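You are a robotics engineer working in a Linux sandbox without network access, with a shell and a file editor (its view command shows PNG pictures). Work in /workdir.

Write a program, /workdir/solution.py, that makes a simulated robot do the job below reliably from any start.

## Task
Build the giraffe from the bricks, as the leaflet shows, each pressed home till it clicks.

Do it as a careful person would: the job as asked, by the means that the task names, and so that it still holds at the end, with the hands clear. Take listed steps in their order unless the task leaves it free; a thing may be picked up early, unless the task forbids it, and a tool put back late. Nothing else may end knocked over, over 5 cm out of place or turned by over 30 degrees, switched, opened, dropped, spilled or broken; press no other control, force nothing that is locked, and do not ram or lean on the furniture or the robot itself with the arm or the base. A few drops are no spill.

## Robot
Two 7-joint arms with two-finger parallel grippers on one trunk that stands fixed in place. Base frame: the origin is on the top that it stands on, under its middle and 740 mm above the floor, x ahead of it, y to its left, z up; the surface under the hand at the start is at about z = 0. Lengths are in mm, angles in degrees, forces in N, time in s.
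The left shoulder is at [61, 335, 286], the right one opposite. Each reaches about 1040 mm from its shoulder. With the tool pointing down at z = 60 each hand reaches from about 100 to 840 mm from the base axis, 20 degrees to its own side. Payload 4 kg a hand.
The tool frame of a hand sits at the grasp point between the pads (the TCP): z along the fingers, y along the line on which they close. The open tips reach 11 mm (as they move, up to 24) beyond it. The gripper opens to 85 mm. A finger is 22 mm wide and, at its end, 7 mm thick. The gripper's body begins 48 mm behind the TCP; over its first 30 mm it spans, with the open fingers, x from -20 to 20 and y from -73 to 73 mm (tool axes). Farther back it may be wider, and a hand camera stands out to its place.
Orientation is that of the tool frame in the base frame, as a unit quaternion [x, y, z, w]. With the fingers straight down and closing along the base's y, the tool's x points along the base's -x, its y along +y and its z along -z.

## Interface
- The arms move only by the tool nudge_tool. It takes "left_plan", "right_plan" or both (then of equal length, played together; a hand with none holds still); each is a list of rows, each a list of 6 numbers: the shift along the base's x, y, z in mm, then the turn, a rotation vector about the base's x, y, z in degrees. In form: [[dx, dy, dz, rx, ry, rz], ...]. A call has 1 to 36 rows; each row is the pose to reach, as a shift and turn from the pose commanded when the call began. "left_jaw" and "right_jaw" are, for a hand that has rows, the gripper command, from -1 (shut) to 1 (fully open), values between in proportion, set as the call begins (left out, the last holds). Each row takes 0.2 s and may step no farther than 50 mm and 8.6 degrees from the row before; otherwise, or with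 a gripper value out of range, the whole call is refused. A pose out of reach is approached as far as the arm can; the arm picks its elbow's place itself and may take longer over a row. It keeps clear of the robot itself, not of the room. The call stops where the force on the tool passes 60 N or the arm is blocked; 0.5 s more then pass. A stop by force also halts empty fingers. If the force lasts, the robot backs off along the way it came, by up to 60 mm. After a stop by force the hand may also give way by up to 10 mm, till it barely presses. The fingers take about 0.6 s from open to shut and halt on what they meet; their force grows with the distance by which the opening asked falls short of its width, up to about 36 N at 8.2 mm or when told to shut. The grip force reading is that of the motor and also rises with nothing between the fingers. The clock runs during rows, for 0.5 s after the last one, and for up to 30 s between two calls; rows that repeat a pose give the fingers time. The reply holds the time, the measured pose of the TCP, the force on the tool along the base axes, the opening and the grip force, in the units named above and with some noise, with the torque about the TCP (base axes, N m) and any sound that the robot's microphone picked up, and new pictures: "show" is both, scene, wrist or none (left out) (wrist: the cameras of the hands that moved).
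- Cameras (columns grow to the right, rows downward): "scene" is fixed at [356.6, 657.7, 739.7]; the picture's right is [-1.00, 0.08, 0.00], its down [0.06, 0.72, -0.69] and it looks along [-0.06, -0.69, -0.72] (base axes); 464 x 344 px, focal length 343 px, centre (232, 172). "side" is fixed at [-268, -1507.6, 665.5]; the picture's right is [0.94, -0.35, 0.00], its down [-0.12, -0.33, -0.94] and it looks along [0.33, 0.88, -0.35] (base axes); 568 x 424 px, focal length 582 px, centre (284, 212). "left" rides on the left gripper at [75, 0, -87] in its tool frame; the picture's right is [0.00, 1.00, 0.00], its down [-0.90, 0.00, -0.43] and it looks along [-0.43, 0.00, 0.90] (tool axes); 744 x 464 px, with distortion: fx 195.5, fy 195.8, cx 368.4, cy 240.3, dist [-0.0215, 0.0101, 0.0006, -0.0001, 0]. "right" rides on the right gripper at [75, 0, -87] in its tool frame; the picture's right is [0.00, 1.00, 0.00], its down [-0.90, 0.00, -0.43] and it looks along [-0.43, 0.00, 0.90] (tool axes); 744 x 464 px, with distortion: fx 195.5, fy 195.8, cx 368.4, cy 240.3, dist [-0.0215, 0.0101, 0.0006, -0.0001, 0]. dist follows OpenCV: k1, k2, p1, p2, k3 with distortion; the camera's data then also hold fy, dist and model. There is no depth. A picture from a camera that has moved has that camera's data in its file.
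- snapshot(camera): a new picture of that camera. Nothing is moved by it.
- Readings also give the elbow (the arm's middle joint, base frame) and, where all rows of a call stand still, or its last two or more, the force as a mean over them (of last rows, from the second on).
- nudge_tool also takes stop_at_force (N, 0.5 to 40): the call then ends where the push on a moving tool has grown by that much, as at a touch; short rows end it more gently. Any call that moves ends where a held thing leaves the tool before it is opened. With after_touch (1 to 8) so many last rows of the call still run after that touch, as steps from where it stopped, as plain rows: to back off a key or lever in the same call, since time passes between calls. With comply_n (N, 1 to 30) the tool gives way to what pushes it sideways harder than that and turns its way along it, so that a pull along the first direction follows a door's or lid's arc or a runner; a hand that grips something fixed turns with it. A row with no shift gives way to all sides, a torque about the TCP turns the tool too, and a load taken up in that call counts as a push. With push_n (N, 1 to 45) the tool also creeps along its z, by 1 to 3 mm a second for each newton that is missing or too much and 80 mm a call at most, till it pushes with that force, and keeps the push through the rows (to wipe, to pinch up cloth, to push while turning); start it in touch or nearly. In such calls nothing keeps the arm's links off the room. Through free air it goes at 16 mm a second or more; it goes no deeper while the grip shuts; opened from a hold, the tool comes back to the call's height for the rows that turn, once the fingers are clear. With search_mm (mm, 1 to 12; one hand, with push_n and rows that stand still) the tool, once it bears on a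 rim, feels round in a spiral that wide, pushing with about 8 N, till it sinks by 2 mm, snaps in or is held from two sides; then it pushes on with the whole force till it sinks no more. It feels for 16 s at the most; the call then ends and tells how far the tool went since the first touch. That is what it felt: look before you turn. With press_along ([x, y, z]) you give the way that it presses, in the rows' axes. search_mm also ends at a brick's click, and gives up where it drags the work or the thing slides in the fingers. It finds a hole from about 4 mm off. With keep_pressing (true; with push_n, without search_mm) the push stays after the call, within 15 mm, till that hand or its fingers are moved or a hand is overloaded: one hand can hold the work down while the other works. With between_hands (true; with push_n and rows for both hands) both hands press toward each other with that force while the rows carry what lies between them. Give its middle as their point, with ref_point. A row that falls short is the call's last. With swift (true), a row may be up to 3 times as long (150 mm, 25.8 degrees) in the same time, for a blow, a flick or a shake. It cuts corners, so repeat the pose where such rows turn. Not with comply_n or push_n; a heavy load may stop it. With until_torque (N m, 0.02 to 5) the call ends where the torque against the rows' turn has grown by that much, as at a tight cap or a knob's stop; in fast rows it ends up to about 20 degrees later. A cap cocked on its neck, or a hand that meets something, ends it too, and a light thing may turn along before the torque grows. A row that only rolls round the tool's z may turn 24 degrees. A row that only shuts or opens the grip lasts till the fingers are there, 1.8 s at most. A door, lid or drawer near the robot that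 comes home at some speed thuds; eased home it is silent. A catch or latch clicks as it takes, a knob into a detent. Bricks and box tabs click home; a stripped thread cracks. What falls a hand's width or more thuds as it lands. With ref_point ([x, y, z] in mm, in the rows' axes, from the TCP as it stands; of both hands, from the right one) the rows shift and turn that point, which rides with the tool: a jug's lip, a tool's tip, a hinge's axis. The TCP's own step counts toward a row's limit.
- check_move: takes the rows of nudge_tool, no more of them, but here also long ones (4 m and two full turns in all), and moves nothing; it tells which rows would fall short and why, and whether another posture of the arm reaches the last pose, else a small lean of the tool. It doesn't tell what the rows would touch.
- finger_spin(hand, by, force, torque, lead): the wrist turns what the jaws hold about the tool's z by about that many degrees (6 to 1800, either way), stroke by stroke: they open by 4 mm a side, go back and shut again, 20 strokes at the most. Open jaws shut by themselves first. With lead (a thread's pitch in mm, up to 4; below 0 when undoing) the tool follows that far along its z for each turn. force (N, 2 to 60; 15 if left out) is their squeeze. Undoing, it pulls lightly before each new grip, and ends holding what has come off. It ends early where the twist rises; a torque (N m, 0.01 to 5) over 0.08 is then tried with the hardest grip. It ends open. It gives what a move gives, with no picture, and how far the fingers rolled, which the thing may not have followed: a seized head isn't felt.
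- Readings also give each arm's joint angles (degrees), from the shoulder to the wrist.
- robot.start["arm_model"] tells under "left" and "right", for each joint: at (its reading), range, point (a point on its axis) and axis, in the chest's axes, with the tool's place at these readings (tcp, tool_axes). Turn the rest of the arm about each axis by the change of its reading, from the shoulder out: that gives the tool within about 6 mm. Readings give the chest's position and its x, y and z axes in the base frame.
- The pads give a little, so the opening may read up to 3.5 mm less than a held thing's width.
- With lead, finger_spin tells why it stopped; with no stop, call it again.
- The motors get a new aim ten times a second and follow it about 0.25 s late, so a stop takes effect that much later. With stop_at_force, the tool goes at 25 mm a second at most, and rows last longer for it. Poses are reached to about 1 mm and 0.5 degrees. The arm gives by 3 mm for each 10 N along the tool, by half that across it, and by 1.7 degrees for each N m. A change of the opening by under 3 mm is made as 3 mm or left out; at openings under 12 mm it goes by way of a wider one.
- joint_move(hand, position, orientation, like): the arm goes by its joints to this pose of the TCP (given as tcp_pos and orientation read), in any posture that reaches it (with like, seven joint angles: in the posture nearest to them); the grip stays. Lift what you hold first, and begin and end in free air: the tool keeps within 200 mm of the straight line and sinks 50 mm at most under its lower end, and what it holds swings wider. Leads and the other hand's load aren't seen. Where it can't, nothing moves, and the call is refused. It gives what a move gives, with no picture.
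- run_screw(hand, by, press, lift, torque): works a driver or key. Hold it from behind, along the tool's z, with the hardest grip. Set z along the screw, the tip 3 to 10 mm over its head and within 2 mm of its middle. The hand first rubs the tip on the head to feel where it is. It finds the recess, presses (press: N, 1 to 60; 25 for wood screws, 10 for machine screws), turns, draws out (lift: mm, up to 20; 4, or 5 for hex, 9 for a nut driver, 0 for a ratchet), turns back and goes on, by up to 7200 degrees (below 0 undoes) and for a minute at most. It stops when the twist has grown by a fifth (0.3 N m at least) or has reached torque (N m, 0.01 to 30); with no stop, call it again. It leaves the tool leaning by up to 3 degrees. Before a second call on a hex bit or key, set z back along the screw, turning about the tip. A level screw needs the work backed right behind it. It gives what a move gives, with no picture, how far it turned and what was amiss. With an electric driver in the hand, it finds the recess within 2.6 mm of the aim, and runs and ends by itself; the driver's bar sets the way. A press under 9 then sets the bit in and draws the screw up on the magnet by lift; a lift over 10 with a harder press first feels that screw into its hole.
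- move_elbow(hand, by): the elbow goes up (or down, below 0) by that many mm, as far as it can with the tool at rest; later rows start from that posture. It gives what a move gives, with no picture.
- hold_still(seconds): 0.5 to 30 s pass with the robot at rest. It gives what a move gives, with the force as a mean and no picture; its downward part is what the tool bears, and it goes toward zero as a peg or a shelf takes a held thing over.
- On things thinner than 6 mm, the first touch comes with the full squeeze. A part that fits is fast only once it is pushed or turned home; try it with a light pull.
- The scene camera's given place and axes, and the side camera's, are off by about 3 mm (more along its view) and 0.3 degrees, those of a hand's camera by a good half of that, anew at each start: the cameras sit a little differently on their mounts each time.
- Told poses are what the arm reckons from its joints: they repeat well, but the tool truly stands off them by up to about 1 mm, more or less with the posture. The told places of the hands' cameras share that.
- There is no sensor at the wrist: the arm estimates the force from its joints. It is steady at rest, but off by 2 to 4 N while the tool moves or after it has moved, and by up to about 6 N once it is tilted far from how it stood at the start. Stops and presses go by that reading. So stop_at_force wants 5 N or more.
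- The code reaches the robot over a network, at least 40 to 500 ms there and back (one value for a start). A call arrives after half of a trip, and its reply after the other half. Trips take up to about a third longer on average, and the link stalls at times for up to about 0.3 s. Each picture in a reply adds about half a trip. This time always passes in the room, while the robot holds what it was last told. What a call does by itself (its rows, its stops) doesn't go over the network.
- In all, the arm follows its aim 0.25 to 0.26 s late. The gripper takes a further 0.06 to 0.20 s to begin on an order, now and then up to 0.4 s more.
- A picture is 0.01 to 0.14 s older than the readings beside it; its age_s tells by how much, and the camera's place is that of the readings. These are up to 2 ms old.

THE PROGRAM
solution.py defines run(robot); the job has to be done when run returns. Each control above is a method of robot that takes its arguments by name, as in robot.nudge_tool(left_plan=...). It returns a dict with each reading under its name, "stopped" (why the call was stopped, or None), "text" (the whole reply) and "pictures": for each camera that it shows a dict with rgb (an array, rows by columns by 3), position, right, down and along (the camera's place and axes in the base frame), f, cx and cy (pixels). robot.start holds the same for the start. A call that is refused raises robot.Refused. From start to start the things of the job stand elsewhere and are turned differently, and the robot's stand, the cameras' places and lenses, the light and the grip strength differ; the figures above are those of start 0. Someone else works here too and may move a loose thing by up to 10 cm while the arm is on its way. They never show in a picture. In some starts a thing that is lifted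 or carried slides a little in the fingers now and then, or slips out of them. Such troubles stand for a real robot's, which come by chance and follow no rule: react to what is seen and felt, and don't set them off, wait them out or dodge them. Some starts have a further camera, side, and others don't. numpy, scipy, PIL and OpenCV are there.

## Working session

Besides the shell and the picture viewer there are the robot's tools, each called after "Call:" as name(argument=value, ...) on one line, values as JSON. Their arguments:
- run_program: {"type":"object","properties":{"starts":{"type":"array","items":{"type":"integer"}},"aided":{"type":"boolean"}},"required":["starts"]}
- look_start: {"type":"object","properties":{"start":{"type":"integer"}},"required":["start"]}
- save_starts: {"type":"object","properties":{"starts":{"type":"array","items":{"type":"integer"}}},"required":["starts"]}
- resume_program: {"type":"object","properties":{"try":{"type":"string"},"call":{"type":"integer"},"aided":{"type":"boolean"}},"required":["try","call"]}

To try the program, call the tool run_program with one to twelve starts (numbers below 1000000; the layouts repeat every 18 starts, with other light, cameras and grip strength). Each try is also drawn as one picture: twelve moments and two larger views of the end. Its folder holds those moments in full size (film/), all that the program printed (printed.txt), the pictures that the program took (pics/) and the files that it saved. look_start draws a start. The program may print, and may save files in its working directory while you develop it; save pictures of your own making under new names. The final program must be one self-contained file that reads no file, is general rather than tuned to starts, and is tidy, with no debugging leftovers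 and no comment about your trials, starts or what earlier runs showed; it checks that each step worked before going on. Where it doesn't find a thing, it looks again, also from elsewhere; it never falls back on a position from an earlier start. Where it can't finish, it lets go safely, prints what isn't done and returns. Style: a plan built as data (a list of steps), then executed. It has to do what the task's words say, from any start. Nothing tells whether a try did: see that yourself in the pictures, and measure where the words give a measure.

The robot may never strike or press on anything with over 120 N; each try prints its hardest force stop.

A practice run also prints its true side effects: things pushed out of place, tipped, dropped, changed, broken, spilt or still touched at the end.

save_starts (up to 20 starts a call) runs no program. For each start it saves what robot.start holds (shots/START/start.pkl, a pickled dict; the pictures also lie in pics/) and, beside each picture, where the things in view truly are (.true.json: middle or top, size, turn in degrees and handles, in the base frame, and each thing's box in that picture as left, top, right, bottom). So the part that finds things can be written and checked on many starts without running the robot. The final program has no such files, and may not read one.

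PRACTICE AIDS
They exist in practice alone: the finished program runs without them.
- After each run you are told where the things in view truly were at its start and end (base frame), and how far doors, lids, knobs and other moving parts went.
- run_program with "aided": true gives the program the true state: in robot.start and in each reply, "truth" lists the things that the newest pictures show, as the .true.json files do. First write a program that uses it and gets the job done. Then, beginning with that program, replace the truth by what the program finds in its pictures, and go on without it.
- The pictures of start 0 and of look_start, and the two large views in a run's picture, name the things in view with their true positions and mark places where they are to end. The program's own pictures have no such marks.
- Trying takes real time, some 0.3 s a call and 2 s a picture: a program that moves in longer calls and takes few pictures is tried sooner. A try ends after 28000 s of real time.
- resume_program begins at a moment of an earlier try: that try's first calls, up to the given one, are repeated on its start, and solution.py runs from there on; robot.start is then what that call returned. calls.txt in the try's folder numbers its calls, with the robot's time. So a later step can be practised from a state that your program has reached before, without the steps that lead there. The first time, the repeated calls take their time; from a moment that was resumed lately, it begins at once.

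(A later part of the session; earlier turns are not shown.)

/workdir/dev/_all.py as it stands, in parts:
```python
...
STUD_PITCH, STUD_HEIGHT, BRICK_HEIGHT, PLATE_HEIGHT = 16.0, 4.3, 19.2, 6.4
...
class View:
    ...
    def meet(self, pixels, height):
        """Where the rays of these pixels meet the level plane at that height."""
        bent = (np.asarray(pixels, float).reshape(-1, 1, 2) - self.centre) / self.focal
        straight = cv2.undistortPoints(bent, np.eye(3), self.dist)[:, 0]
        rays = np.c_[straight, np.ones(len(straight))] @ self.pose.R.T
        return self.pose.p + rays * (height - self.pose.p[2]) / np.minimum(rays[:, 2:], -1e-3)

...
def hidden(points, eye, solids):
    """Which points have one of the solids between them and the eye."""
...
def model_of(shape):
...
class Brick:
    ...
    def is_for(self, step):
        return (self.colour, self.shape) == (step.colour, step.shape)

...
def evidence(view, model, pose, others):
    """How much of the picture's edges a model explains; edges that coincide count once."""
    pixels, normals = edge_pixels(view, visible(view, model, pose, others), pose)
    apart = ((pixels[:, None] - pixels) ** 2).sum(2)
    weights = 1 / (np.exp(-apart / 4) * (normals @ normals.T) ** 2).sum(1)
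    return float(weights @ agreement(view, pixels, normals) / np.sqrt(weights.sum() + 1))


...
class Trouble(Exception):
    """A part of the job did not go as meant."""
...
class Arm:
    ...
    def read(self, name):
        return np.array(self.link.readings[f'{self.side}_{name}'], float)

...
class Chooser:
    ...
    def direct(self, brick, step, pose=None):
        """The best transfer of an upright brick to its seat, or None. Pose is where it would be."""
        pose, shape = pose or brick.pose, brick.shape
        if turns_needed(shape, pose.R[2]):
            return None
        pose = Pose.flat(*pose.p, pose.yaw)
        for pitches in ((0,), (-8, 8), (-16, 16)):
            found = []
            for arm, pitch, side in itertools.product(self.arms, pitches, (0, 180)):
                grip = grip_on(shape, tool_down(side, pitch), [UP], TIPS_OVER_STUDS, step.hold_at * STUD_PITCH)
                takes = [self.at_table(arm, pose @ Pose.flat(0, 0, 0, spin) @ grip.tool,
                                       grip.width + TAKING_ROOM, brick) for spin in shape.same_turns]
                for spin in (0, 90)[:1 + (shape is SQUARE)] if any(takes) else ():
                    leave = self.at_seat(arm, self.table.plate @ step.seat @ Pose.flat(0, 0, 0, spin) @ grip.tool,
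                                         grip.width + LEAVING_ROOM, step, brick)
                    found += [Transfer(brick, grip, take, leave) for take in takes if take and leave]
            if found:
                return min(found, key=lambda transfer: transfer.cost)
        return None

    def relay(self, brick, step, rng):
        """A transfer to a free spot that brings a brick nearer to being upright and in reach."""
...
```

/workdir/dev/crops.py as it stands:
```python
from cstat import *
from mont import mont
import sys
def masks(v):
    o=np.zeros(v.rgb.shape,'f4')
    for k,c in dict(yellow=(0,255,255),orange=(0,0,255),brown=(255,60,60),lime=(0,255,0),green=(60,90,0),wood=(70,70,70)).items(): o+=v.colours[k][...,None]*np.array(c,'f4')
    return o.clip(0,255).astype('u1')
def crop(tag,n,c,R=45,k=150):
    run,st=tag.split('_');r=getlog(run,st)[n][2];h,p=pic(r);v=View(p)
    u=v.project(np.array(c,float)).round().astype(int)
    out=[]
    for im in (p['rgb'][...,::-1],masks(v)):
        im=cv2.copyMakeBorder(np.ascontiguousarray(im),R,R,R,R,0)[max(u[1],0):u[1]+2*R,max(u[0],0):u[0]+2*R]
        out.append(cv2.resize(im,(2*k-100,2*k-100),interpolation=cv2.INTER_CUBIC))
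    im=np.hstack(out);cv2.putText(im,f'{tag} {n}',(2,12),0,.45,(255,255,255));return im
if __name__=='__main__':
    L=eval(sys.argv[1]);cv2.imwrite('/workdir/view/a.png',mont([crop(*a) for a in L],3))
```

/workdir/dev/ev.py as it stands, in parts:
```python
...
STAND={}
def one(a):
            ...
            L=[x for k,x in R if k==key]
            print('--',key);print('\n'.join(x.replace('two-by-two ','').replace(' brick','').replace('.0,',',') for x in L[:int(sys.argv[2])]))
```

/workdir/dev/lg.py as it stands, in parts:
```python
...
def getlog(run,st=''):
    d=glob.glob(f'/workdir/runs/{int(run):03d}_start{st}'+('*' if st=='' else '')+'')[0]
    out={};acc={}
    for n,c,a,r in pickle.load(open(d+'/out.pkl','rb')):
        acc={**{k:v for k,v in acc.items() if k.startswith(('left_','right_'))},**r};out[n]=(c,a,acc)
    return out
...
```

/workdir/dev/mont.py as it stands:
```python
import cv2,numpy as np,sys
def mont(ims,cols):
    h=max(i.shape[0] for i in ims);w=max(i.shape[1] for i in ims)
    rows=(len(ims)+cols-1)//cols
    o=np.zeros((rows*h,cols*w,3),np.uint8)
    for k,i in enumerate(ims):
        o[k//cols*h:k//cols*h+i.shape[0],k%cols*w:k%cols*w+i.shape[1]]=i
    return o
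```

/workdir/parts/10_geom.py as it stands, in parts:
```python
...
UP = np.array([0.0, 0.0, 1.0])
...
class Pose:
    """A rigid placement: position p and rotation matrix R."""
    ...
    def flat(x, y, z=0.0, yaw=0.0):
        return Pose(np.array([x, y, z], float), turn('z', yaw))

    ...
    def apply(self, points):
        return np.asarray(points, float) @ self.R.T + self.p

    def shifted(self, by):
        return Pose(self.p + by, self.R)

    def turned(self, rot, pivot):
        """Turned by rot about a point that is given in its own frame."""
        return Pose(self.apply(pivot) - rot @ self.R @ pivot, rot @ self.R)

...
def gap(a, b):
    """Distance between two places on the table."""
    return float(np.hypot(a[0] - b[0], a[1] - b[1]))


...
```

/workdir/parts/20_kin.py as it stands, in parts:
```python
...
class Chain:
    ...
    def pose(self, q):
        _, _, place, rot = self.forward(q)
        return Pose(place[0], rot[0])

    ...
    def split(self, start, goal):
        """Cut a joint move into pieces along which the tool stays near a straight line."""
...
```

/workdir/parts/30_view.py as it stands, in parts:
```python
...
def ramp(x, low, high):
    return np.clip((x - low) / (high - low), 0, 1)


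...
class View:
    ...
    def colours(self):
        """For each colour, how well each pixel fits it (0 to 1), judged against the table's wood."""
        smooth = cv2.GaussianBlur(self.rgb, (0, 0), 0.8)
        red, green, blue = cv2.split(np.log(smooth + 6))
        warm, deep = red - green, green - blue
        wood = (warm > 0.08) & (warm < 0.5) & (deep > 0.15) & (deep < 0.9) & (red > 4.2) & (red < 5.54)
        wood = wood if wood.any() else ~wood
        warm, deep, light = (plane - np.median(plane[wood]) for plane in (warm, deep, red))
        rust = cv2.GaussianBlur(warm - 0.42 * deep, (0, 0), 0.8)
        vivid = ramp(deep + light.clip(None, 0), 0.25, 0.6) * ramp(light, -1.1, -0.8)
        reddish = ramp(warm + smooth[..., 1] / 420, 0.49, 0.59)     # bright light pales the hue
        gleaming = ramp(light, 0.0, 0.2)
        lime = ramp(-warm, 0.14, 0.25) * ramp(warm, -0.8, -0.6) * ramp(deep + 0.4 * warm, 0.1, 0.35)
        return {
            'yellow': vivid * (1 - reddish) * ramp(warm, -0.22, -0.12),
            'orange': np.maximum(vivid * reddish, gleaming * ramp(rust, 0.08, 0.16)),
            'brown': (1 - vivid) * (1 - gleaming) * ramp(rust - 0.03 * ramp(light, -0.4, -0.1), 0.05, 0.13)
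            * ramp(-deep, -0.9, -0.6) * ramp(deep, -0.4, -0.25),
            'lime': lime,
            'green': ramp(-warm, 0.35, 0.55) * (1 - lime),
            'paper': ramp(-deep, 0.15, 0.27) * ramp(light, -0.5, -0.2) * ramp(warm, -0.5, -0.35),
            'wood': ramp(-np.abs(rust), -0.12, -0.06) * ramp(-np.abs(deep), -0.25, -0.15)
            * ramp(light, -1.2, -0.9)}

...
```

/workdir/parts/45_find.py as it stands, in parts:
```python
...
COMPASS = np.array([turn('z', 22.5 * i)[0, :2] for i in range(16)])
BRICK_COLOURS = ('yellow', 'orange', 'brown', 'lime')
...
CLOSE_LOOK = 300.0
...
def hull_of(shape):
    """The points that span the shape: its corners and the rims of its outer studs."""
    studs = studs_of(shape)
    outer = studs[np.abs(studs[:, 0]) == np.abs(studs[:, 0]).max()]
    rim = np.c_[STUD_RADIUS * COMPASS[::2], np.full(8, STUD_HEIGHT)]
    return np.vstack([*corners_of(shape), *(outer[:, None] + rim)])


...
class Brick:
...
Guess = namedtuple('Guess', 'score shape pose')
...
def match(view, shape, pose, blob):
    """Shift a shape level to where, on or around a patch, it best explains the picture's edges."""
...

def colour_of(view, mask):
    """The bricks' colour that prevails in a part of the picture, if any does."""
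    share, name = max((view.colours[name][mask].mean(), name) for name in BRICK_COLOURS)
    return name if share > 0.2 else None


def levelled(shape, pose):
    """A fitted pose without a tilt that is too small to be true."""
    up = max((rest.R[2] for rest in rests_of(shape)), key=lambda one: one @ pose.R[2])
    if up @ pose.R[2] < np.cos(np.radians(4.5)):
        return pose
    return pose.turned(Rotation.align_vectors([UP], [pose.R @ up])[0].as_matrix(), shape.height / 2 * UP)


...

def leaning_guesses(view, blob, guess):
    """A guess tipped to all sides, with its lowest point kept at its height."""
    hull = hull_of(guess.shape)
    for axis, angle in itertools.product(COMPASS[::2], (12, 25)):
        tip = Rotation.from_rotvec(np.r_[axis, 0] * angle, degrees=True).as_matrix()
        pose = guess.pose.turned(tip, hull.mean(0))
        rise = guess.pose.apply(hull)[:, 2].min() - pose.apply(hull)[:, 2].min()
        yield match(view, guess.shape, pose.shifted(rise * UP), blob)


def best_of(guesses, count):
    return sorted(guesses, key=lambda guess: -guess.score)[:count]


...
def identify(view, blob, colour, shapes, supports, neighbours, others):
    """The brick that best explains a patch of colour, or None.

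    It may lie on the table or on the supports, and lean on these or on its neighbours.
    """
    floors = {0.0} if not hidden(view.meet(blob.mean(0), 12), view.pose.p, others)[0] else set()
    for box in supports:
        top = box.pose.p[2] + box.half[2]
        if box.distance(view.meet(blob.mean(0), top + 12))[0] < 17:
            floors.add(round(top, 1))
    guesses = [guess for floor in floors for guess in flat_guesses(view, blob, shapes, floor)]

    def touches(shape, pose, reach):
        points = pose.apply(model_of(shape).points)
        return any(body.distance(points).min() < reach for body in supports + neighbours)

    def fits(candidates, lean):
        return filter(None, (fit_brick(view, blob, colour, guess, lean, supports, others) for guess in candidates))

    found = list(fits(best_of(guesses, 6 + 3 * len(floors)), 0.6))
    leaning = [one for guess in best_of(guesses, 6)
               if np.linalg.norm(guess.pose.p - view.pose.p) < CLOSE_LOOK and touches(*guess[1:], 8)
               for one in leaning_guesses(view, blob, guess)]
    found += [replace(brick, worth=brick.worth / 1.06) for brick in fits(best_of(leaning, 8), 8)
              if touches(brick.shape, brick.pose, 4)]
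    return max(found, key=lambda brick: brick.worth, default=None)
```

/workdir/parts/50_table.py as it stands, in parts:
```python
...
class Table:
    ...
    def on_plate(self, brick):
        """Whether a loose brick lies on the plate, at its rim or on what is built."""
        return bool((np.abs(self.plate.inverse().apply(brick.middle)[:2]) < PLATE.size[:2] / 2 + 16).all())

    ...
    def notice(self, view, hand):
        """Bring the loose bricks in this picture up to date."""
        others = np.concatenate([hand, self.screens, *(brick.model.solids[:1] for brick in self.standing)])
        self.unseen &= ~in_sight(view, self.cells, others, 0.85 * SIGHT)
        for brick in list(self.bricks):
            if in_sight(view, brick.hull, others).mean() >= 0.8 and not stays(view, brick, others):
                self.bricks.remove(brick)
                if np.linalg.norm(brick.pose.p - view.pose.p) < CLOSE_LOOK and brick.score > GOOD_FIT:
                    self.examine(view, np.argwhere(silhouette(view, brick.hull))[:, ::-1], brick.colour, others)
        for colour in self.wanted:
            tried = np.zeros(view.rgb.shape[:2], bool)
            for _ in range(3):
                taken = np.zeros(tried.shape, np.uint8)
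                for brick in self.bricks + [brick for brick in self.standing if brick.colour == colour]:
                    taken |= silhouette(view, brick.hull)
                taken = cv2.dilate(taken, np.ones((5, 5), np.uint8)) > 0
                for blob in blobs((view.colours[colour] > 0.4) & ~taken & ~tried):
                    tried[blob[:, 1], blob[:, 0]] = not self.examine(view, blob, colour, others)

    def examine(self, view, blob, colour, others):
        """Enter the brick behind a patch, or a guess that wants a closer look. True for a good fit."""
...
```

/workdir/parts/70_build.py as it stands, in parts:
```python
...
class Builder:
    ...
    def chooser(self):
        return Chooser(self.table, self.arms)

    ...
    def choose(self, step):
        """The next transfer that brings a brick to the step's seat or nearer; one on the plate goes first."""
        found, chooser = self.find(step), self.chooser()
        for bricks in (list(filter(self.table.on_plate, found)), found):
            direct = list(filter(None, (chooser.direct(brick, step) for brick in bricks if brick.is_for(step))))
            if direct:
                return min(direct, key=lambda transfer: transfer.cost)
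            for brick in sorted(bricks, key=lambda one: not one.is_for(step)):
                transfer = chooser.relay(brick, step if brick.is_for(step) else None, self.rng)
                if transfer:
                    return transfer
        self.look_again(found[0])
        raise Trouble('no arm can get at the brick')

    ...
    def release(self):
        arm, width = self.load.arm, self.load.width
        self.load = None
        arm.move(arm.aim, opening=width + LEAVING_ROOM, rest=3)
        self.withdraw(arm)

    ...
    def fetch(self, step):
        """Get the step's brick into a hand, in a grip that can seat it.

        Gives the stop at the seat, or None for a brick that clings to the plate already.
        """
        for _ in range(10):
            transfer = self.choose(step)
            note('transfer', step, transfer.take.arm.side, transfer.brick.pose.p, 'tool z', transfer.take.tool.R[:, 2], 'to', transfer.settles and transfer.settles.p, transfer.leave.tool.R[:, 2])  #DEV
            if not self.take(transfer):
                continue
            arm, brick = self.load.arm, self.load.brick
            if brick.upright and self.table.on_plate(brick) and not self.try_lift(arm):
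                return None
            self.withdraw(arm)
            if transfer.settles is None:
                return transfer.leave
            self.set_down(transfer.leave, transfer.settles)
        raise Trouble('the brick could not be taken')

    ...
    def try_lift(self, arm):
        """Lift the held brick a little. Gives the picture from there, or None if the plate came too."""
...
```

```bash
cd /workdir/dev; cat > dbg.py <<'E'
from ev import *
def dbg(t,n,c,rad=45):
    r=getlog(*t.split('_'))[n][2];STAND[t]=None
    fb=M.fit_brick
    def f(view,blob,colour,guess,lean,sup,oth):
        b=fb(view,blob,colour,guess,lean,sup,oth)
        if gap(guess.pose.p,c)<rad: print('  ',len(blob),colour,guess.shape.name,f'm={guess.score:.2f} up={guess.pose.R[2,2]:.2f} yaw={guess.pose.yaw:.0f}',(guess.pose.p-c).round(),'->',b and f'{(b.middle-c).round()} up={b.pose.R[2,2]:.2f} s={b.score:.2f} ev={evidence(view,model_of(b.shape),b.pose,oth):.1f} w={b.worth:.1f}')
        return b
    M.fit_brick=f;print(t,n);one((t,n,pic(r)[0],r));M.fit_brick=fb
if __name__=='__main__':
    for a in eval(sys.argv[1]): dbg(*a)
E
OMP_NUM_THREADS=1 python dbg.py "[('013_28',35,np.array([483,-234,12])),('013_31',40,np.array([315,55,12]))]"
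```

```text
013_28 35
   1980 yellow 2x4 brick m=21.17 up=1.00 yaw=120 [ -8.  13. -12.] -> [-9. 13. -0.] up=1.00 s=0.62 ev=8.6 w=31.7
   1980 yellow 2x2 brick m=20.26 up=1.00 yaw=30 [-17.  27. -12.] -> [-17.  27.  -0.] up=1.00 s=0.64 ev=6.9 w=25.9
   1980 yellow 2x4 brick m=20.24 up=-1.00 yaw=-60 [-9. 13. 12.] -> [-9. 13. -0.] up=-1.00 s=0.50 ev=5.7 w=20.5
   1980 yellow 2x6 brick m=17.94 up=-1.00 yaw=-60 [-3.  5. 12.] -> [-3.  4. -0.] up=-1.00 s=0.40 ev=5.1 w=16.9
   1980 yellow 2x6 brick m=17.46 up=1.00 yaw=120 [ -9.  13. -12.] -> [-9. 14. -0.] up=1.00 s=0.47 ev=7.3 w=25.8
   1980 yellow sloped brick m=17.29 up=1.00 yaw=-60 [-18.  26. -12.] -> [-17.  27.  -0.] up=1.00 s=0.63 ev=5.5 w=21.0
   1980 yellow sloped brick m=16.95 up=-1.00 yaw=-150 [-19.  28.  12.] -> [-19.  29.  -0.] up=-1.00 s=0.53 ev=5.1 w=18.2
   1980 yellow sloped brick m=16.88 up=-1.00 yaw=120 [-19.  28.  11.] -> [-19.  29.  -0.] up=-1.00 s=0.56 ev=5.1 w=18.0
   1980 yellow sloped brick m=16.79 up=-1.00 yaw=30 [-19.  28.  12.] -> [-19.  29.  -0.] up=-1.00 s=0.53 ev=5.1 w=18.2
013_31 40
   3455 lime 2x2 brick m=24.75 up=1.00 yaw=80 [  9. -42.  -1.] -> [  8. -45.  11.] up=1.00 s=0.80 ev=4.1 w=37.8
   3455 lime sloped brick m=20.76 up=1.00 yaw=80 [  8. -42.  -1.] -> [  7. -45.  10.] up=1.00 s=0.66 ev=3.7 w=27.1
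   3455 lime sloped brick m=20.04 up=-1.00 yaw=-100 [ 12. -40.  22.] -> [ 10. -42.  10.] up=-1.00 s=0.59 ev=5.0 w=24.8
   3455 lime 2x2 brick m=19.49 up=-1.00 yaw=-100 [ 12. -40.  22.] -> [ 11. -40.  10.] up=-1.00 s=0.58 ev=6.4 w=25.8
   3455 lime sloped brick m=18.99 up=-1.00 yaw=170 [ 11. -39.  22.] -> [ 11. -39.  10.] up=-1.00 s=0.56 ev=6.7 w=24.8
   3455 lime sloped brick m=18.54 up=1.00 yaw=170 [  9. -43.  -1.] -> [  7. -45.  10.] up=1.00 s=0.61 ev=3.6 w=25.3
   3455 lime sloped brick m=17.96 up=-0.98 yaw=-100 [ 13. -36.  25.] -> [ 12. -39.  13.] up=-0.98 s=0.49 ev=5.4 w=21.5
   3455 lime 2x2 brick m=17.76 up=0.98 yaw=81 [  8. -44.   3.] -> [ 10. -43.  13.] up=0.99 s=0.44 ev=6.5 w=21.8
   2880 yellow 2x6 brick m=25.72 up=-0.15 yaw=91 [ 30. -32.  13.] -> None
   2880 yellow 2x6 brick m=24.88 up=-0.30 yaw=93 [ 32. -29.  22.] -> None
   3772 yellow 2x4 brick m=21.02 up=1.00 yaw=0 [ 16.   1. -12.] -> [15. -1. -0.] up=1.00 s=0.64 ev=3.0 w=35.6
   3772 yellow 2x2 brick m=20.78 up=1.00 yaw=0 [ 32.   2. -12.] -> [31. -1. -0.] up=1.00 s=0.70 ev=4.0 w=27.3
   3772 yellow 2x6 brick m=17.81 up=-1.00 yaw=-174 [ 8.  4. 12.] -> [ 8.  5. -0.] up=-1.00 s=0.32 ev=4.4 w=17.6
   3772 yellow 2x6 brick m=17.19 up=1.00 yaw=0 [ 17.   1. -12.] -> [15. -1. -0.] up=1.00 s=0.48 ev=2.9 w=29.4
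   3772 yellow sloped brick m=16.97 up=1.00 yaw=0 [ 32.   1. -12.] -> [31. -1. -0.] up=1.00 s=0.55 ev=3.6 w=18.0
   3772 yellow 2x4 brick m=16.84 up=-1.00 yaw=180 [17.  3. 11.] -> [17.  3. -0.] up=-1.00 s=0.37 ev=5.2 w=19.0
   3772 yellow sloped brick m=16.37 up=-1.00 yaw=180 [33.  3. 11.] -> [33.  3. -0.] up=-1.00 s=0.50 ev=5.5 w=18.3
   3772 yellow 2x2 brick m=16.27 up=-1.00 yaw=180 [33.  3. 12.] -> [33.  2. -0.] up=-1.00 s=0.49 ev=5.3 w=17.8
   3772 yellow sloped brick m=16.21 up=1.00 yaw=180 [ 33.   2. -12.] -> [31. -0. -0.] up=1.00 s=0.57 ev=3.7 w=19.2
   3772 yellow 2x2 brick m=16.95 up=0.98 yaw=-1 [31.  1. -7.] -> [31. -0. -0.] up=1.00 s=0.70 ev=4.2 w=27.3
   3772 yellow 2x2 brick m=16.42 up=0.98 yaw=-0 [29.  3. -9.] -> [31. -0. -0.] up=1.00 s=0.67 ev=4.5 w=26.5
   3772 yellow 2x4 brick m=15.68 up=0.98 yaw=0 [18.  7. -9.] -> [16.  3.  3.] up=0.99 s=0.36 ev=4.2 w=20.9
   3772 yellow 2x2 brick m=15.45 up=0.98 yaw=1 [31.  7. -7.] -> [31.  0. -0.] up=1.00 s=0.69 ev=6.0 w=27.1
   3772 yellow 2x2 brick m=15.25 up=0.98 yaw=0 [33.  0. -9.] -> [32.  2.  3.] up=0.98 s=0.46 ev=5.1 w=19.1
   3772 yellow 2x2 brick m=15.20 up=0.98 yaw=-1 [37.  7. -7.] -> [35.  4.  3.] up=0.99 s=0.51 ev=6.1 w=19.8
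   3772 yellow 2x4 brick m=15.07 up=0.98 yaw=0 [17. -3. -9.] -> [16. -2.  3.] up=0.98 s=0.32 ev=2.8 w=19.1
   3772 yellow 2x2 brick m=14.53 up=0.98 yaw=0 [33.  7. -9.] -> [31.  0. -0.] up=1.00 s=0.69 ev=5.3 w=27.0
   618 yellow 2x2 brick m=20.55 up=1.00 yaw=10 [  4.  33. -12.] -> [ 2. 33. -0.] up=1.00 s=0.73 ev=3.7 w=26.4
   618 yellow sloped brick m=18.90 up=-1.00 yaw=-80 [ 7. 35. 11.] -> [ 7. 35. -0.] up=-1.00 s=0.62 ev=5.9 w=20.0
   618 yellow 2x2 brick m=18.48 up=-1.00 yaw=-170 [ 7. 35. 12.] -> [ 7. 35. -0.] up=-1.00 s=0.60 ev=5.8 w=19.4
   618 yellow sloped brick m=18.13 up=-1.00 yaw=-170 [ 7. 35. 11.] -> [ 7. 35. -0.] up=-1.00 s=0.58 ev=5.6 w=18.7
   618 yellow sloped brick m=17.81 up=-1.00 yaw=10 [ 7. 35. 11.] -> [ 7. 35. -0.] up=-1.00 s=0.56 ev=4.9 w=13.6
   618 yellow sloped brick m=16.97 up=1.00 yaw=10 [  4.  34. -12.] -> [ 2. 33. -0.] up=1.00 s=0.60 ev=4.0 w=18.4
   618 yellow sloped brick m=16.70 up=-1.00 yaw=100 [ 7. 36. 11.] -> [ 7. 37. -0.] up=-1.00 s=0.56 ev=5.0 w=16.3
   618 yellow 2x4 brick m=16.28 up=1.00 yaw=96 [  5.  18. -12.] -> [ 5. 17. -0.] up=1.00 s=0.43 ev=5.6 w=21.8
   618 yellow sloped brick m=16.22 up=1.00 yaw=-170 [  3.  33. -12.] -> [ 2. 33. -0.] up=1.00 s=0.56 ev=3.5 w=19.2
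   618 yellow 2x2 brick m=18.17 up=0.98 yaw=9 [10. 38. -7.] -> [ 6. 35.  3.] up=0.99 s=0.57 ev=5.2 w=21.4
   618 yellow 2x2 brick m=18.11 up=0.98 yaw=10 [12. 35. -8.] -> [ 6. 34.  2.] up=0.99 s=0.54 ev=5.2 w=20.6
   618 yellow 2x2 brick m=17.67 up=0.98 yaw=11 [10. 32. -7.] -> [ 7. 33.  4.] up=0.98 s=0.53 ev=5.3 w=17.8
   618 yellow 2x2 brick m=17.38 up=0.98 yaw=10 [ 7. 31. -8.] -> [ 7. 33.  3.] up=0.98 s=0.49 ev=5.2 w=16.4
   618 yellow sloped brick m=17.27 up=0.98 yaw=10 [ 9. 35. -8.] -> [ 5. 34. -0.] up=1.00 s=0.56 ev=5.1 w=17.9
   618 yellow 2x2 brick m=17.27 up=0.98 yaw=10 [ 3. 35. -8.] -> [ 3. 33.  2.] up=0.99 s=0.59 ev=5.2 w=20.5
   618 yellow 2x2 brick m=17.19 up=0.98 yaw=9 [ 4. 33. -7.] -> [ 3. 33.  2.] up=0.99 s=0.58 ev=5.3 w=19.8
   618 yellow 2x2 brick m=16.70 up=0.98 yaw=10 [ 7. 40. -8.] -> [ 6. 35.  2.] up=0.99 s=0.53 ev=6.2 w=20.4
   267 yellow 2x2 brick m=20.69 up=1.00 yaw=10 [  5.  34. -12.] -> None
   267 yellow 2x6 brick m=19.77 up=1.00 yaw=0 [-14.  -0. -12.] -> [-17.  -2.  -0.] up=1.00 s=0.48 ev=2.2 w=29.0
   267 yellow 2x4 brick m=18.72 up=1.00 yaw=0 [-15.  -1. -12.] -> [-17.  -2.  -0.] up=1.00 s=0.58 ev=2.2 w=28.4
   267 yellow sloped brick m=17.53 up=1.00 yaw=10 [  4.  34. -12.] -> None
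   267 yellow 2x4 brick m=16.48 up=1.00 yaw=12 [-10.  31. -12.] -> [-12.  30.  -0.] up=1.00 s=0.35 ev=5.2 w=16.4
   267 yellow 2x2 brick m=15.84 up=-1.00 yaw=-170 [ 8. 35. 12.] -> None
   267 yellow sloped brick m=15.63 up=-1.00 yaw=-170 [ 8. 36. 12.] -> None
   267 yellow sloped brick m=15.61 up=-1.00 yaw=-80 [ 8. 35. 12.] -> None
   267 yellow 2x6 brick m=14.96 up=-1.00 yaw=180 [10. -0. 12.] -> [10.  0. -0.] up=-1.00 s=0.17 ev=1.9 w=7.4
   267 yellow 2x6 brick m=19.96 up=0.98 yaw=0 [ 3. -3. -9.] -> [ 3. -0.  2.] up=0.99 s=0.29 ev=4.7 w=18.8
   267 yellow 2x6 brick m=19.63 up=0.98 yaw=-1 [ 3.  2. -3.] -> [ 3.  3. 10.] up=0.98 s=0.19 ev=2.3 w=12.3
   267 yellow 2x2 brick m=18.36 up=0.98 yaw=10 [11. 35. -8.] -> None
   267 yellow 2x2 brick m=18.28 up=0.98 yaw=9 [10. 38. -7.] -> None
   267 yellow 2x2 brick m=17.91 up=0.98 yaw=11 [10. 32. -7.] -> None
   267 yellow 2x2 brick m=17.26 up=0.98 yaw=10 [ 7. 31. -8.] -> None
   267 yellow sloped brick m=17.06 up=0.98 yaw=10 [ 9. 34. -8.] -> None
   267 yellow 2x2 brick m=17.02 up=0.98 yaw=9 [ 4. 33. -7.] -> None
```

```bash
cd /workdir; cat > dev/ed.py <<'E'
def edit(p,*pairs):
    p='/workdir/parts/'+p;s=open(p).read()
    for a,b in pairs:
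        assert s.count(a)==1,(p,a,s.count(a));s=s.replace(a,b)
    open(p,'w').write(s)
def between(p,a,b,new):
    p='/workdir/parts/'+p;s=open(p).read()
    i=s.index(a);j=s.index(b,i) if b else len(s)
    open(p,'w').write(s[:i]+new+s[j:])
E
cd dev; python - <<'E'
from ed import *
edit('45_find.py',
('''def best_of(''','''def longer_guesses(view, brick, shapes, others):
    """The long bricks of which a fitted one may be a part, or from which it may be off by whole studs."""
    spins = (0, 90) if brick.shape.length == 2 else (0,)
    for shape, spin, studs in itertools.product(shapes, spins, range(-2, 3)):
        if shape.length > 2:
            pose = brick.pose @ Pose.flat(0, 0, 0, spin) @ Pose.flat(studs * STUD_PITCH, 0)
            yield Guess(evidence(view, model_of(shape), pose, others), shape, pose)


def best_of('''),
('''    return max(found, key=lambda brick: brick.worth, default=None)
''','''    if found:
        best = max(found, key=lambda brick: brick.worth)
        found += fits(best_of(longer_guesses(view, best, shapes, others), 3), 0.6)
    return max(found, key=lambda brick: brick.worth, default=None)
'''))
E
OMP_NUM_THREADS=1 python dbg.py "[('013_28',35,np.array([483,-234,12])),('013_31',40,np.array([315,55,12])),('013_32',52,np.array([111,-2,26]))]" | grep -E "2x6|^0" | awk -F'w=' '$2>25 || /^0/'; python dbg.py "[('013_32',42,np.array([177,-28,26]),25),('013_32',40,np.array([179,-89,17]),20)]"; python crops.py "[('013_32',42,[177,-28,26]),('013_32',52,[177,-28,26]),('013_32',54,[177,-28,26]),('013_31',47,[388,29,6]),('013_32',40,[179,-89,17]),('013_30',39,[180,-23,16])]"
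```

```text
013_28 35
013_31 40
   2880 yellow 2x6 brick m=25.72 up=-0.15 yaw=91 [ 30. -32.  13.] -> None
   2880 yellow 2x6 brick m=24.88 up=-0.30 yaw=93 [ 32. -29.  22.] -> None
013_32 52
013_32 42
013_32 40
   1468 brown 2x2 brick m=15.86 up=1.00 yaw=60 [  2.  -4. -17.] -> [-0. -3.  6.] up=1.00 s=0.45 ev=3.7 w=17.9
   1468 brown sloped brick m=14.92 up=1.00 yaw=-110 [  3.  -4. -17.] -> [ 0. -3.  5.] up=1.00 s=0.41 ev=3.9 w=15.4
   1468 brown sloped brick m=13.82 up=1.00 yaw=150 [  2.  -3. -17.] -> [-1. -2.  5.] up=1.00 s=0.41 ev=2.9 w=13.5
   1468 brown sloped brick m=13.62 up=-1.00 yaw=70 [ 1. -2.  7.] -> [ 0. -1. -5.] up=-1.00 s=0.40 ev=3.8 w=14.4
   1468 brown sloped brick m=13.05 up=-1.00 yaw=-30 [ 1. -2.  6.] -> [-2.  0.  5.] up=-1.00 s=0.34 ev=3.6 w=12.3
   1468 brown 2x2 brick m=13.05 up=-1.00 yaw=-120 [ 1. -2.  7.] -> [-2.  0.  5.] up=-1.00 s=0.34 ev=3.6 w=12.3
   1468 brown sloped brick m=13.01 up=-1.00 yaw=-120 [ 1. -2.  7.] -> [-2.  0.  5.] up=-1.00 s=0.35 ev=3.6 w=12.9
   1468 brown sloped brick m=12.93 up=1.00 yaw=60 [  2.  -3. -17.] -> [-0. -2.  6.] up=1.00 s=0.39 ev=3.7 w=13.5
   1468 brown sloped brick m=12.71 up=-1.00 yaw=160 [ 1. -2.  6.] -> [ 0. -1.  1.] up=-1.00 s=0.36 ev=3.5 w=12.7
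   1468 brown sloped brick m=17.79 up=0.98 yaw=-110 [  4.  -1. -13.] -> [ 1. -2.  4.] up=0.99 s=0.54 ev=5.5 w=21.5
   1468 brown sloped brick m=15.84 up=0.98 yaw=-110 [  5.  -4. -13.] -> [ 1. -3.  8.] up=0.97 s=0.44 ev=3.6 w=13.7
   1468 brown sloped brick m=15.83 up=0.98 yaw=-110 [  1.  -0. -13.] -> [ 0. -3.  3.] up=0.99 s=0.55 ev=5.5 w=21.6
   1468 brown sloped brick m=14.93 up=-0.98 yaw=70 [ 1. -2.  9.] -> [ 1.  1. -2.] up=-0.95 s=0.48 ev=4.6 w=16.8
   1468 brown sloped brick m=14.78 up=-0.91 yaw=68 [ 0. -2. 10.] -> [ 2.  3. -1.] up=-0.91 s=0.51 ev=4.6 w=18.2
   1468 brown sloped brick m=14.64 up=-0.98 yaw=70 [-0. -2.  9.] -> [ 1.  2. -1.] up=-0.94 s=0.46 ev=4.4 w=16.1
   1468 brown 2x2 brick m=14.55 up=0.98 yaw=59 [  0.   1. -12.] -> [ 0. -2.  4.] up=0.99 s=0.53 ev=4.7 w=20.8
   1468 brown sloped brick m=14.20 up=-0.91 yaw=72 [-1. -2. 11.] -> [3. 2. 1.] up=-0.89 s=0.42 ev=4.1 w=14.8
```

View /workdir/view/a.png

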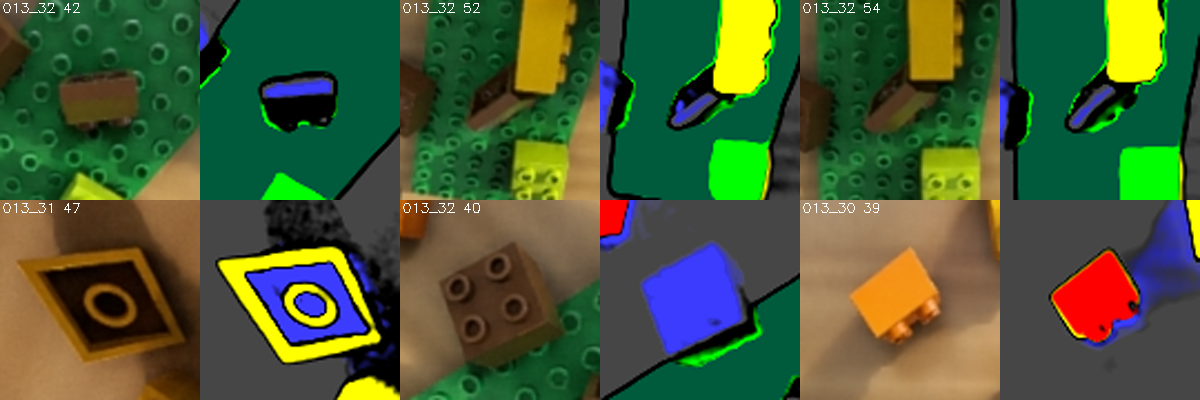

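```bash
cd /workdir/dev; python - <<'E'
from ed import *
between('45_find.py','def leaning_guesses(','def longer_guesses(','''def leaning_guess(view, blob, guess):
    """A guess tipped and turned, with its lowest point kept at its height, till it matches best."""
    hull = hull_of(guess.shape)
    floor = guess.pose.apply(hull)[:, 2].min()
    axes = np.vstack([np.c_[COMPASS[::2], np.zeros(8)], UP / 2, -UP / 2])
    guess = guess._replace(score=0)
    for angle in (17, 11, 8, 6):
        poses = [guess.pose.turned(tip, hull.mean(0))
                 for tip in Rotation.from_rotvec(angle * axes, degrees=True).as_matrix()]
        poses = [pose.shifted((floor - pose.apply(hull)[:, 2].min()) * UP) for pose in poses]
        guess, = best_of([guess, *(match(view, guess.shape, pose, blob) for pose in poses)], 1)
    return guess


''')
between('45_find.py','    leaning = [one for','    if found:','''    leaning = [leaning_guess(view, blob, guess) for guess in best_of(guesses, 7)
               if np.linalg.norm(guess.pose.p - view.pose.p) < CLOSE_LOOK and touches(*guess[1:], 8)]
    found += [replace(brick, worth=brick.worth / 1.06) for brick in fits(leaning, 6)
              if touches(brick.shape, brick.pose, 4)]
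''')
between('45_find.py','def colour_of(','def levelled(','''def colour_of(view, mask):
    """The bricks' colour that prevails in a part of the picture, if any does. Deep shade looks brown."""
    share, name = max((view.colours[name][mask].mean(), name) for name in BRICK_COLOURS if name != 'brown')
    return name if share > 0.2 else 'brown' if view.colours['brown'][mask].mean() > 0.25 else None


''')
between('30_view.py',"        lime = ramp(","            'lime': lime,","""        lime = ramp(-warm, 0.14, 0.25) * ramp(warm, -0.8, -0.6) * ramp(deep + 0.4 * warm, 0.1, 0.35)
        chestnut = ramp(rust - 0.03 * ramp(light, -0.4, -0.1), 0.05, 0.13) * ramp(deep, -0.4, -0.25)
        olive = ramp(-rust, 0.1, 0.18) * ramp(warm, -0.3, -0.15) * ramp(-light, 0.45, 0.65)     # lit by the plate
        return {
            'yellow': vivid * (1 - reddish) * ramp(warm, -0.22, -0.12),
            'orange': np.maximum(vivid * reddish, gleaming * ramp(rust, 0.08, 0.16)),
            'brown': (1 - vivid) * (1 - gleaming) * np.maximum(chestnut, olive * ramp(deep, 0.05, 0.2))
            * ramp(-deep, -1.1, -0.8),
""")
E
python crops.py "[('013_32',42,[177,-28,26]),('013_32',52,[177,-28,26]),('013_32',54,[177,-28,26],150),('013_31',47,[388,29,6],150),('013_32',40,[179,-89,17],150),('013_30',39,[180,-23,16],150),('012_21',26,[217,111,26],100),('012_21',53,[217,111,26],100),('012_22',22,[278,66,26],100)]"; cat > ev2.py <<'E'
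from ev import *
A=[]
for t,n in eval(sys.argv[1]):
    r=getlog(*t.split('_'))[n][2];A.append((t,n,pic(r)[0],r))
R=[x for o in Pool(2).map(one,A) for x in o]
print(Counter(k for k,x in R),np.mean([x for k,x in R if k=='time']))
for k,x in R:
    if k!='time' and not k.endswith('ok'): print(k,x.replace('two-by-two ','').replace(' brick','').replace('.0,',','))
E
OMP_NUM_THREADS=1 python ev2.py "[('013_28',35),('013_31',40),('013_32',42),('013_32',52),('013_32',54),('013_31',47),('013_32',40),('013_30',39),('013_26',52),('012_23',26),('012_23',47),('012_24',45),('012_20',12),('012_20',14),('012_22',37),('012_25',24),('012_25',26),('012_25',32),('012_22',20),('012_22',22),('013_29',29),('013_29',41),('013_33',39),('012_21',51)]"
```

```text
Counter({'flat ok': 62, 'odd ok': 37, 'time': 24, 'odd wrong pose': 10, 'odd wrong kind': 6, 'ghost near': 1, 'ghost far': 1, 'odd missed': 1}) 10.404039525041664
odd wrong kind 013_32 52 brown c=[179, -89, 17.0] tilt=25 foot=0.0 d=261 -> brown sloped tilt=157 off=[-1.1  5.6  3.3] s=0.52
odd wrong kind 013_32 52 yellow two-by-six c=[111, -2, 26.0] tilt=90 foot=11.0 d=206 -> yellow 2x4 tilt=90 off=[14.9 -1.1  0.5] s=0.72
odd wrong pose 013_32 54 yellow two-by-six c=[111, -2, 26.0] tilt=90 foot=11.0 d=203 -> yellow 2x6 tilt=90 off=[10.8  0.7  0.5] s=0.52
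ghost near 013_32 40 brown 2x2 [234. -74.  26.] up=-0.96 s=0.51 d=173
odd wrong pose 013_30 39 orange c=[180, -23, 16.0] tilt=90 foot=0.0 d=222 -> orange 2x2 tilt=180 off=[ 2.8 -0.1 -4.2] s=0.53
odd wrong pose 013_26 52 light green sloped c=[235, 59, 15.0] tilt=10 foot=0.0 d=250 -> lime sloped tilt=0 off=[-1.4  1.9  7.5] s=0.65
odd wrong kind 012_23 26 brown c=[156, -101, 17.0] tilt=22 foot=0.0 d=225 -> brown sloped tilt=20 off=[-0.8  0.1  2.5] s=0.66
odd wrong kind 012_23 26 yellow c=[273, -39, 12.0] tilt=180 foot=0.0 d=203 -> yellow sloped tilt=180 off=[-0.3  0.4 -0.2] s=0.77
odd wrong kind 012_23 47 brown c=[156, -101, 17.0] tilt=22 foot=0.0 d=174 -> brown sloped tilt=0 off=[-2.7  0.2  5.5] s=0.48
odd wrong kind 012_24 45 brown c=[47, -130, 15.0] tilt=163 foot=-1.0 d=203 -> brown sloped tilt=161 off=[ 0.4  2.5 -4.9] s=0.69
odd wrong pose 012_20 12 yellow sloped c=[185, 85, 11.0] tilt=168 foot=-4.0 d=215 -> yellow sloped tilt=180 off=[ 1.7 -0.4  0.6] s=0.73
odd wrong pose 012_20 14 yellow sloped c=[185, 85, 11.0] tilt=168 foot=-4.0 d=203 -> yellow sloped tilt=180 off=[ 2.  -1.3  0.8] s=0.77
odd wrong pose 012_22 37 orange c=[335, 141, 18.0] tilt=18 foot=0.0 d=249 -> orange 2x2 tilt=164 off=[-5.4  2.2  2.5] s=0.61
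odd wrong pose 012_25 24 orange c=[325, -159, 17.0] tilt=128 foot=-3.0 d=268 -> orange 2x2 tilt=180 off=[-6.3  5.2 -5.3] s=0.54
odd wrong pose 012_25 26 orange c=[325, -159, 17.0] tilt=128 foot=-3.0 d=203 -> orange 2x2 tilt=90 off=[-9.2  3.4 -1.2] s=0.72
ghost far 012_25 26 yellow 2x6 [223. 149.  12.] up=1.00 s=0.52 d=inf
odd wrong pose 012_25 32 orange c=[325, -159, 17.0] tilt=128 foot=-3.0 d=191 -> orange 2x2 tilt=55 off=[-1.1  2.8  3.5] s=0.66
odd missed 012_22 20 brown c=[278, 66, 26.0] tilt=117 foot=7.0 d=212
odd wrong pose 012_22 22 brown c=[278, 66, 26.0] tilt=117 foot=7.0 d=204 -> brown 2x2 tilt=90 off=[-5.9 -3.2  0.7] s=0.66
```

View /workdir/view/a.png

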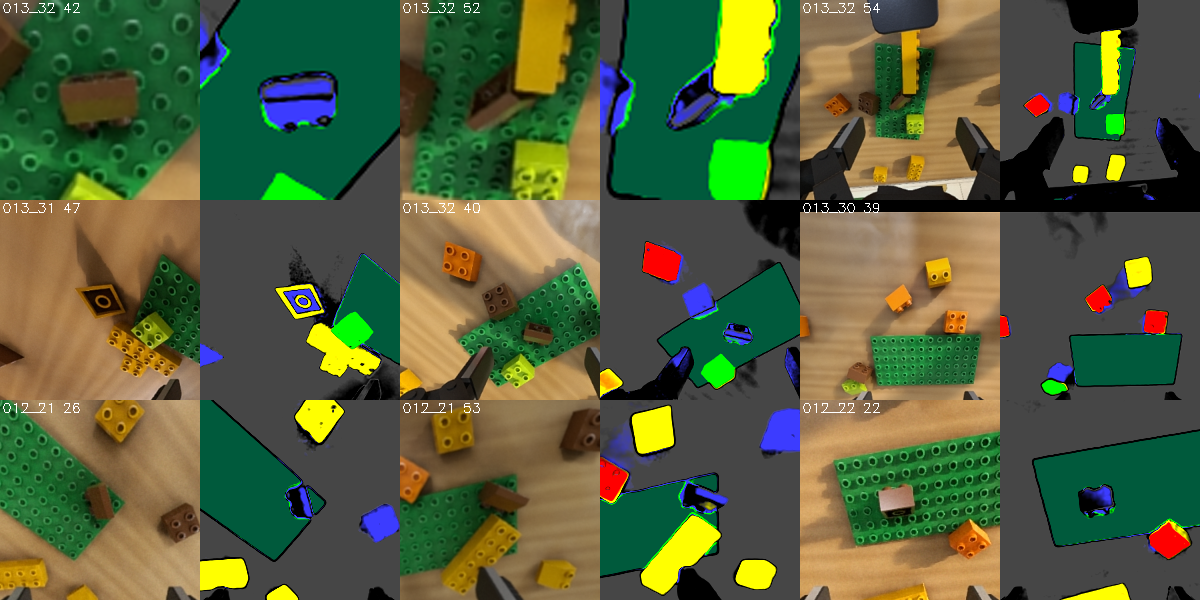

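```bash
cd /workdir/dev; python - <<'E'
from ed import *
edit('50_table.py',
('''                    tried[blob[:, 1], blob[:, 0]] = not self.examine(view, blob, colour, others)
''','''                    on_hand = hidden(view.meet(blob[::10], 0), view.pose.p, hand).mean() > 0.5
                    tried[blob[:, 1], blob[:, 0]] = on_hand or not self.examine(view, blob, colour, others)
'''))
edit('70_build.py',
('''            direct = list(filter(None, (chooser.direct(brick, step) for brick in bricks if brick.is_for(step))))
''','''            direct = list(filter(None, (chooser.direct(brick, step) for brick in bricks
                                        if brick.is_for(step) and not self.table.on_plate(brick))))
'''),
('''            if brick.upright and self.table.on_plate(brick) and not self.try_lift(arm):
                return None
''','''            if brick.upright and brick.pose.p[2] > 3 and not self.try_lift(arm):
                if brick.is_for(step) and gap(brick.pose.p, (self.table.plate @ step.seat).p) < 5:
                    return None
                self.release()
                raise Trouble('a brick clings to the plate where it does not belong')
'''))
E
./make.sh
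```

```text
2093 solution.py
```

Call:
run_program(starts=[22,23], aided=true)

```text
start 22: the program ran to its end; ended at 960 s after 459 calls; force stops 0; side effects: none; picture: runs/014_start22/film.png
truly, at the start (base frame, mm): green base plate middle [278.0, 102.0, 5.0], turned 90.0 degrees; brown two-by-two brick middle [421.0, 253.0, 12.0], turned 25.0 degrees; brown two-by-two brick middle [250.0, 253.0, 12.0], turned 86.0 degrees; light green two-by-two brick middle [375.0, 322.0, 12.0], turned -4.0 degrees; yellow two-by-two brick middle [168.0, 107.0, 12.0], turned 102.0 degrees; yellow two-by-two brick middle [288.0, 373.0, 12.0], turned -96.0 degrees; light green two-by-two sloped brick middle [144.0, -10.0, 12.0], turned -173.0 degrees; yellow two-by-six brick middle [420.0, 39.0, 12.0], turned 100.0 degrees; yellow two-by-two sloped brick middle [103.0, 47.0, 12.0], turned 149.0 degrees; orange two-by-two brick middle [307.0, -136.0, 12.0], turned -32.0 degrees; yellow two-by-two brick middle [92.0, 243.0, 12.0], turned -112.0 degrees; orange two-by-two brick middle [383.0, -327.0, 12.0], turned 7.0 degrees; yellow two-by-two brick middle [251.0, -250.0, 12.0], turned 88.0 degrees; orange two-by-two brick middle [274.0, 545.0, 12.0], turned -113.0 degrees; yellow two-by-four brick middle [424.0, -127.0, 12.0], turned -87.0 degrees; brown two-by-two sloped brick middle [571.0, 352.0, 12.0], turned 149.0 degrees
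truly, at the end (base frame, mm): green base plate middle [284.0, 104.0, 5.0], turned 91.0 degrees; brown two-by-two brick middle [284.0, 104.0, 18.0], turned 1.0 degrees; brown two-by-two brick middle [284.0, 40.0, 18.0], turned 1.0 degrees; light green two-by-two brick middle [283.0, 168.0, 18.0], turned 1.0 degrees; yellow two-by-two brick middle [284.0, 104.0, 37.0], turned 91.0 degrees; yellow two-by-two brick middle [284.0, 104.0, 76.0], turned -89.0 degrees; light green two-by-two sloped brick middle [283.0, 168.0, 37.0], turned 91.0 degrees; yellow two-by-six brick middle [284.0, 72.0, 57.0], turned 91.0 degrees; yellow two-by-two sloped brick middle [284.0, 40.0, 76.0], turned -89.0 degrees; orange two-by-two brick middle [284.0, 72.0, 76.0], turned 1.0 degrees; yellow two-by-two brick middle [284.0, 104.0, 114.0], turned -89.0 degrees; orange two-by-two brick middle [284.0, 104.0, 95.0], turned 91.0 degrees; yellow two-by-two brick middle [284.0, 40.0, 37.0], turned 91.0 degrees; orange two-by-two brick middle [284.0, 104.0, 133.0], turned -179.0 degrees; yellow two-by-four brick middle [284.0, 120.0, 153.0], turned -89.0 degrees; brown two-by-two sloped brick middle [562.0, 493.0, 6.0], turned 133.0 degrees

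start 23: the program ran to its end; ended at 558 s after 304 calls; force stops 0; side effects: giraffe is still touched; picture: runs/014_start23/film.png
truly, at the start (base frame, mm): green base plate middle [215.0, -176.0, 5.0], turned 93.0 degrees; brown two-by-two brick middle [439.0, 125.0, 12.0], turned -145.0 degrees; brown two-by-two brick middle [346.0, 128.0, 12.0], turned -16.0 degrees; light green two-by-two brick middle [317.0, -13.0, 12.0], turned -60.0 degrees; yellow two-by-two brick middle [350.0, 47.0, 12.0], turned 54.0 degrees; yellow two-by-two brick middle [377.0, -158.0, 12.0], turned -154.0 degrees; light green two-by-two sloped brick middle [332.0, -488.0, 12.0], turned 15.0 degrees; yellow two-by-six brick middle [426.0, 22.0, 12.0], turned -88.0 degrees; yellow two-by-two sloped brick middle [374.0, -90.0, 12.0], turned 97.0 degrees; orange two-by-two brick middle [245.0, -339.0, 12.0], turned -60.0 degrees; yellow two-by-two brick middle [198.0, 106.0, 12.0], turned -91.0 degrees; orange two-by-two brick middle [326.0, -389.0, 12.0], turned -69.0 degrees; yellow two-by-two brick middle [125.0, -259.0, 12.0], turned 30.0 degrees; orange two-by-two brick middle [134.0, -34.0, 12.0], turned 178.0 degrees; yellow two-by-four brick middle [391.0, -285.0, 12.0], turned -56.0 degrees; brown two-by-two sloped brick middle [288.0, 139.0, 12.0], turned -128.0 degrees
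truly, at the end (base frame, mm): green base plate middle [211.0, -180.0, 5.0], turned 94.0 degrees; brown two-by-two brick middle [216.0, -244.0, 18.0], turned -176.0 degrees; brown two-by-two brick middle [211.0, -180.0, 18.0], turned -86.0 degrees; light green two-by-two brick middle [206.0, -116.0, 18.0], turned -86.0 degrees; yellow two-by-two brick middle [211.0, -180.0, 37.0], turned 4.0 degrees; yellow two-by-two brick middle [216.0, -244.0, 37.0], turned -176.0 degrees; light green two-by-two sloped brick middle [206.0, -116.0, 37.0], turned 94.0 degrees; yellow two-by-six brick middle [213.0, -212.0, 57.0], turned -86.0 degrees; yellow two-by-two sloped brick middle [216.0, -244.0, 76.0], turned -86.0 degrees; orange two-by-two brick middle [213.0, -212.0, 76.0], turned -86.0 degrees; yellow two-by-two brick middle [211.0, -180.0, 76.0], turned -86.0 degrees; orange two-by-two brick middle [211.0, -180.0, 95.0], turned -86.0 degrees; yellow two-by-two brick middle [454.0, 329.0, 1027.0], turned 64.0 degrees; orange two-by-two brick middle [134.0, -34.0, 12.0], turned 178.0 degrees; yellow two-by-four brick middle [391.0, -285.0, 12.0], turned -56.0 degrees; brown two-by-two sloped brick middle [288.0, 139.0, 12.0], turned -128.0 degrees
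```

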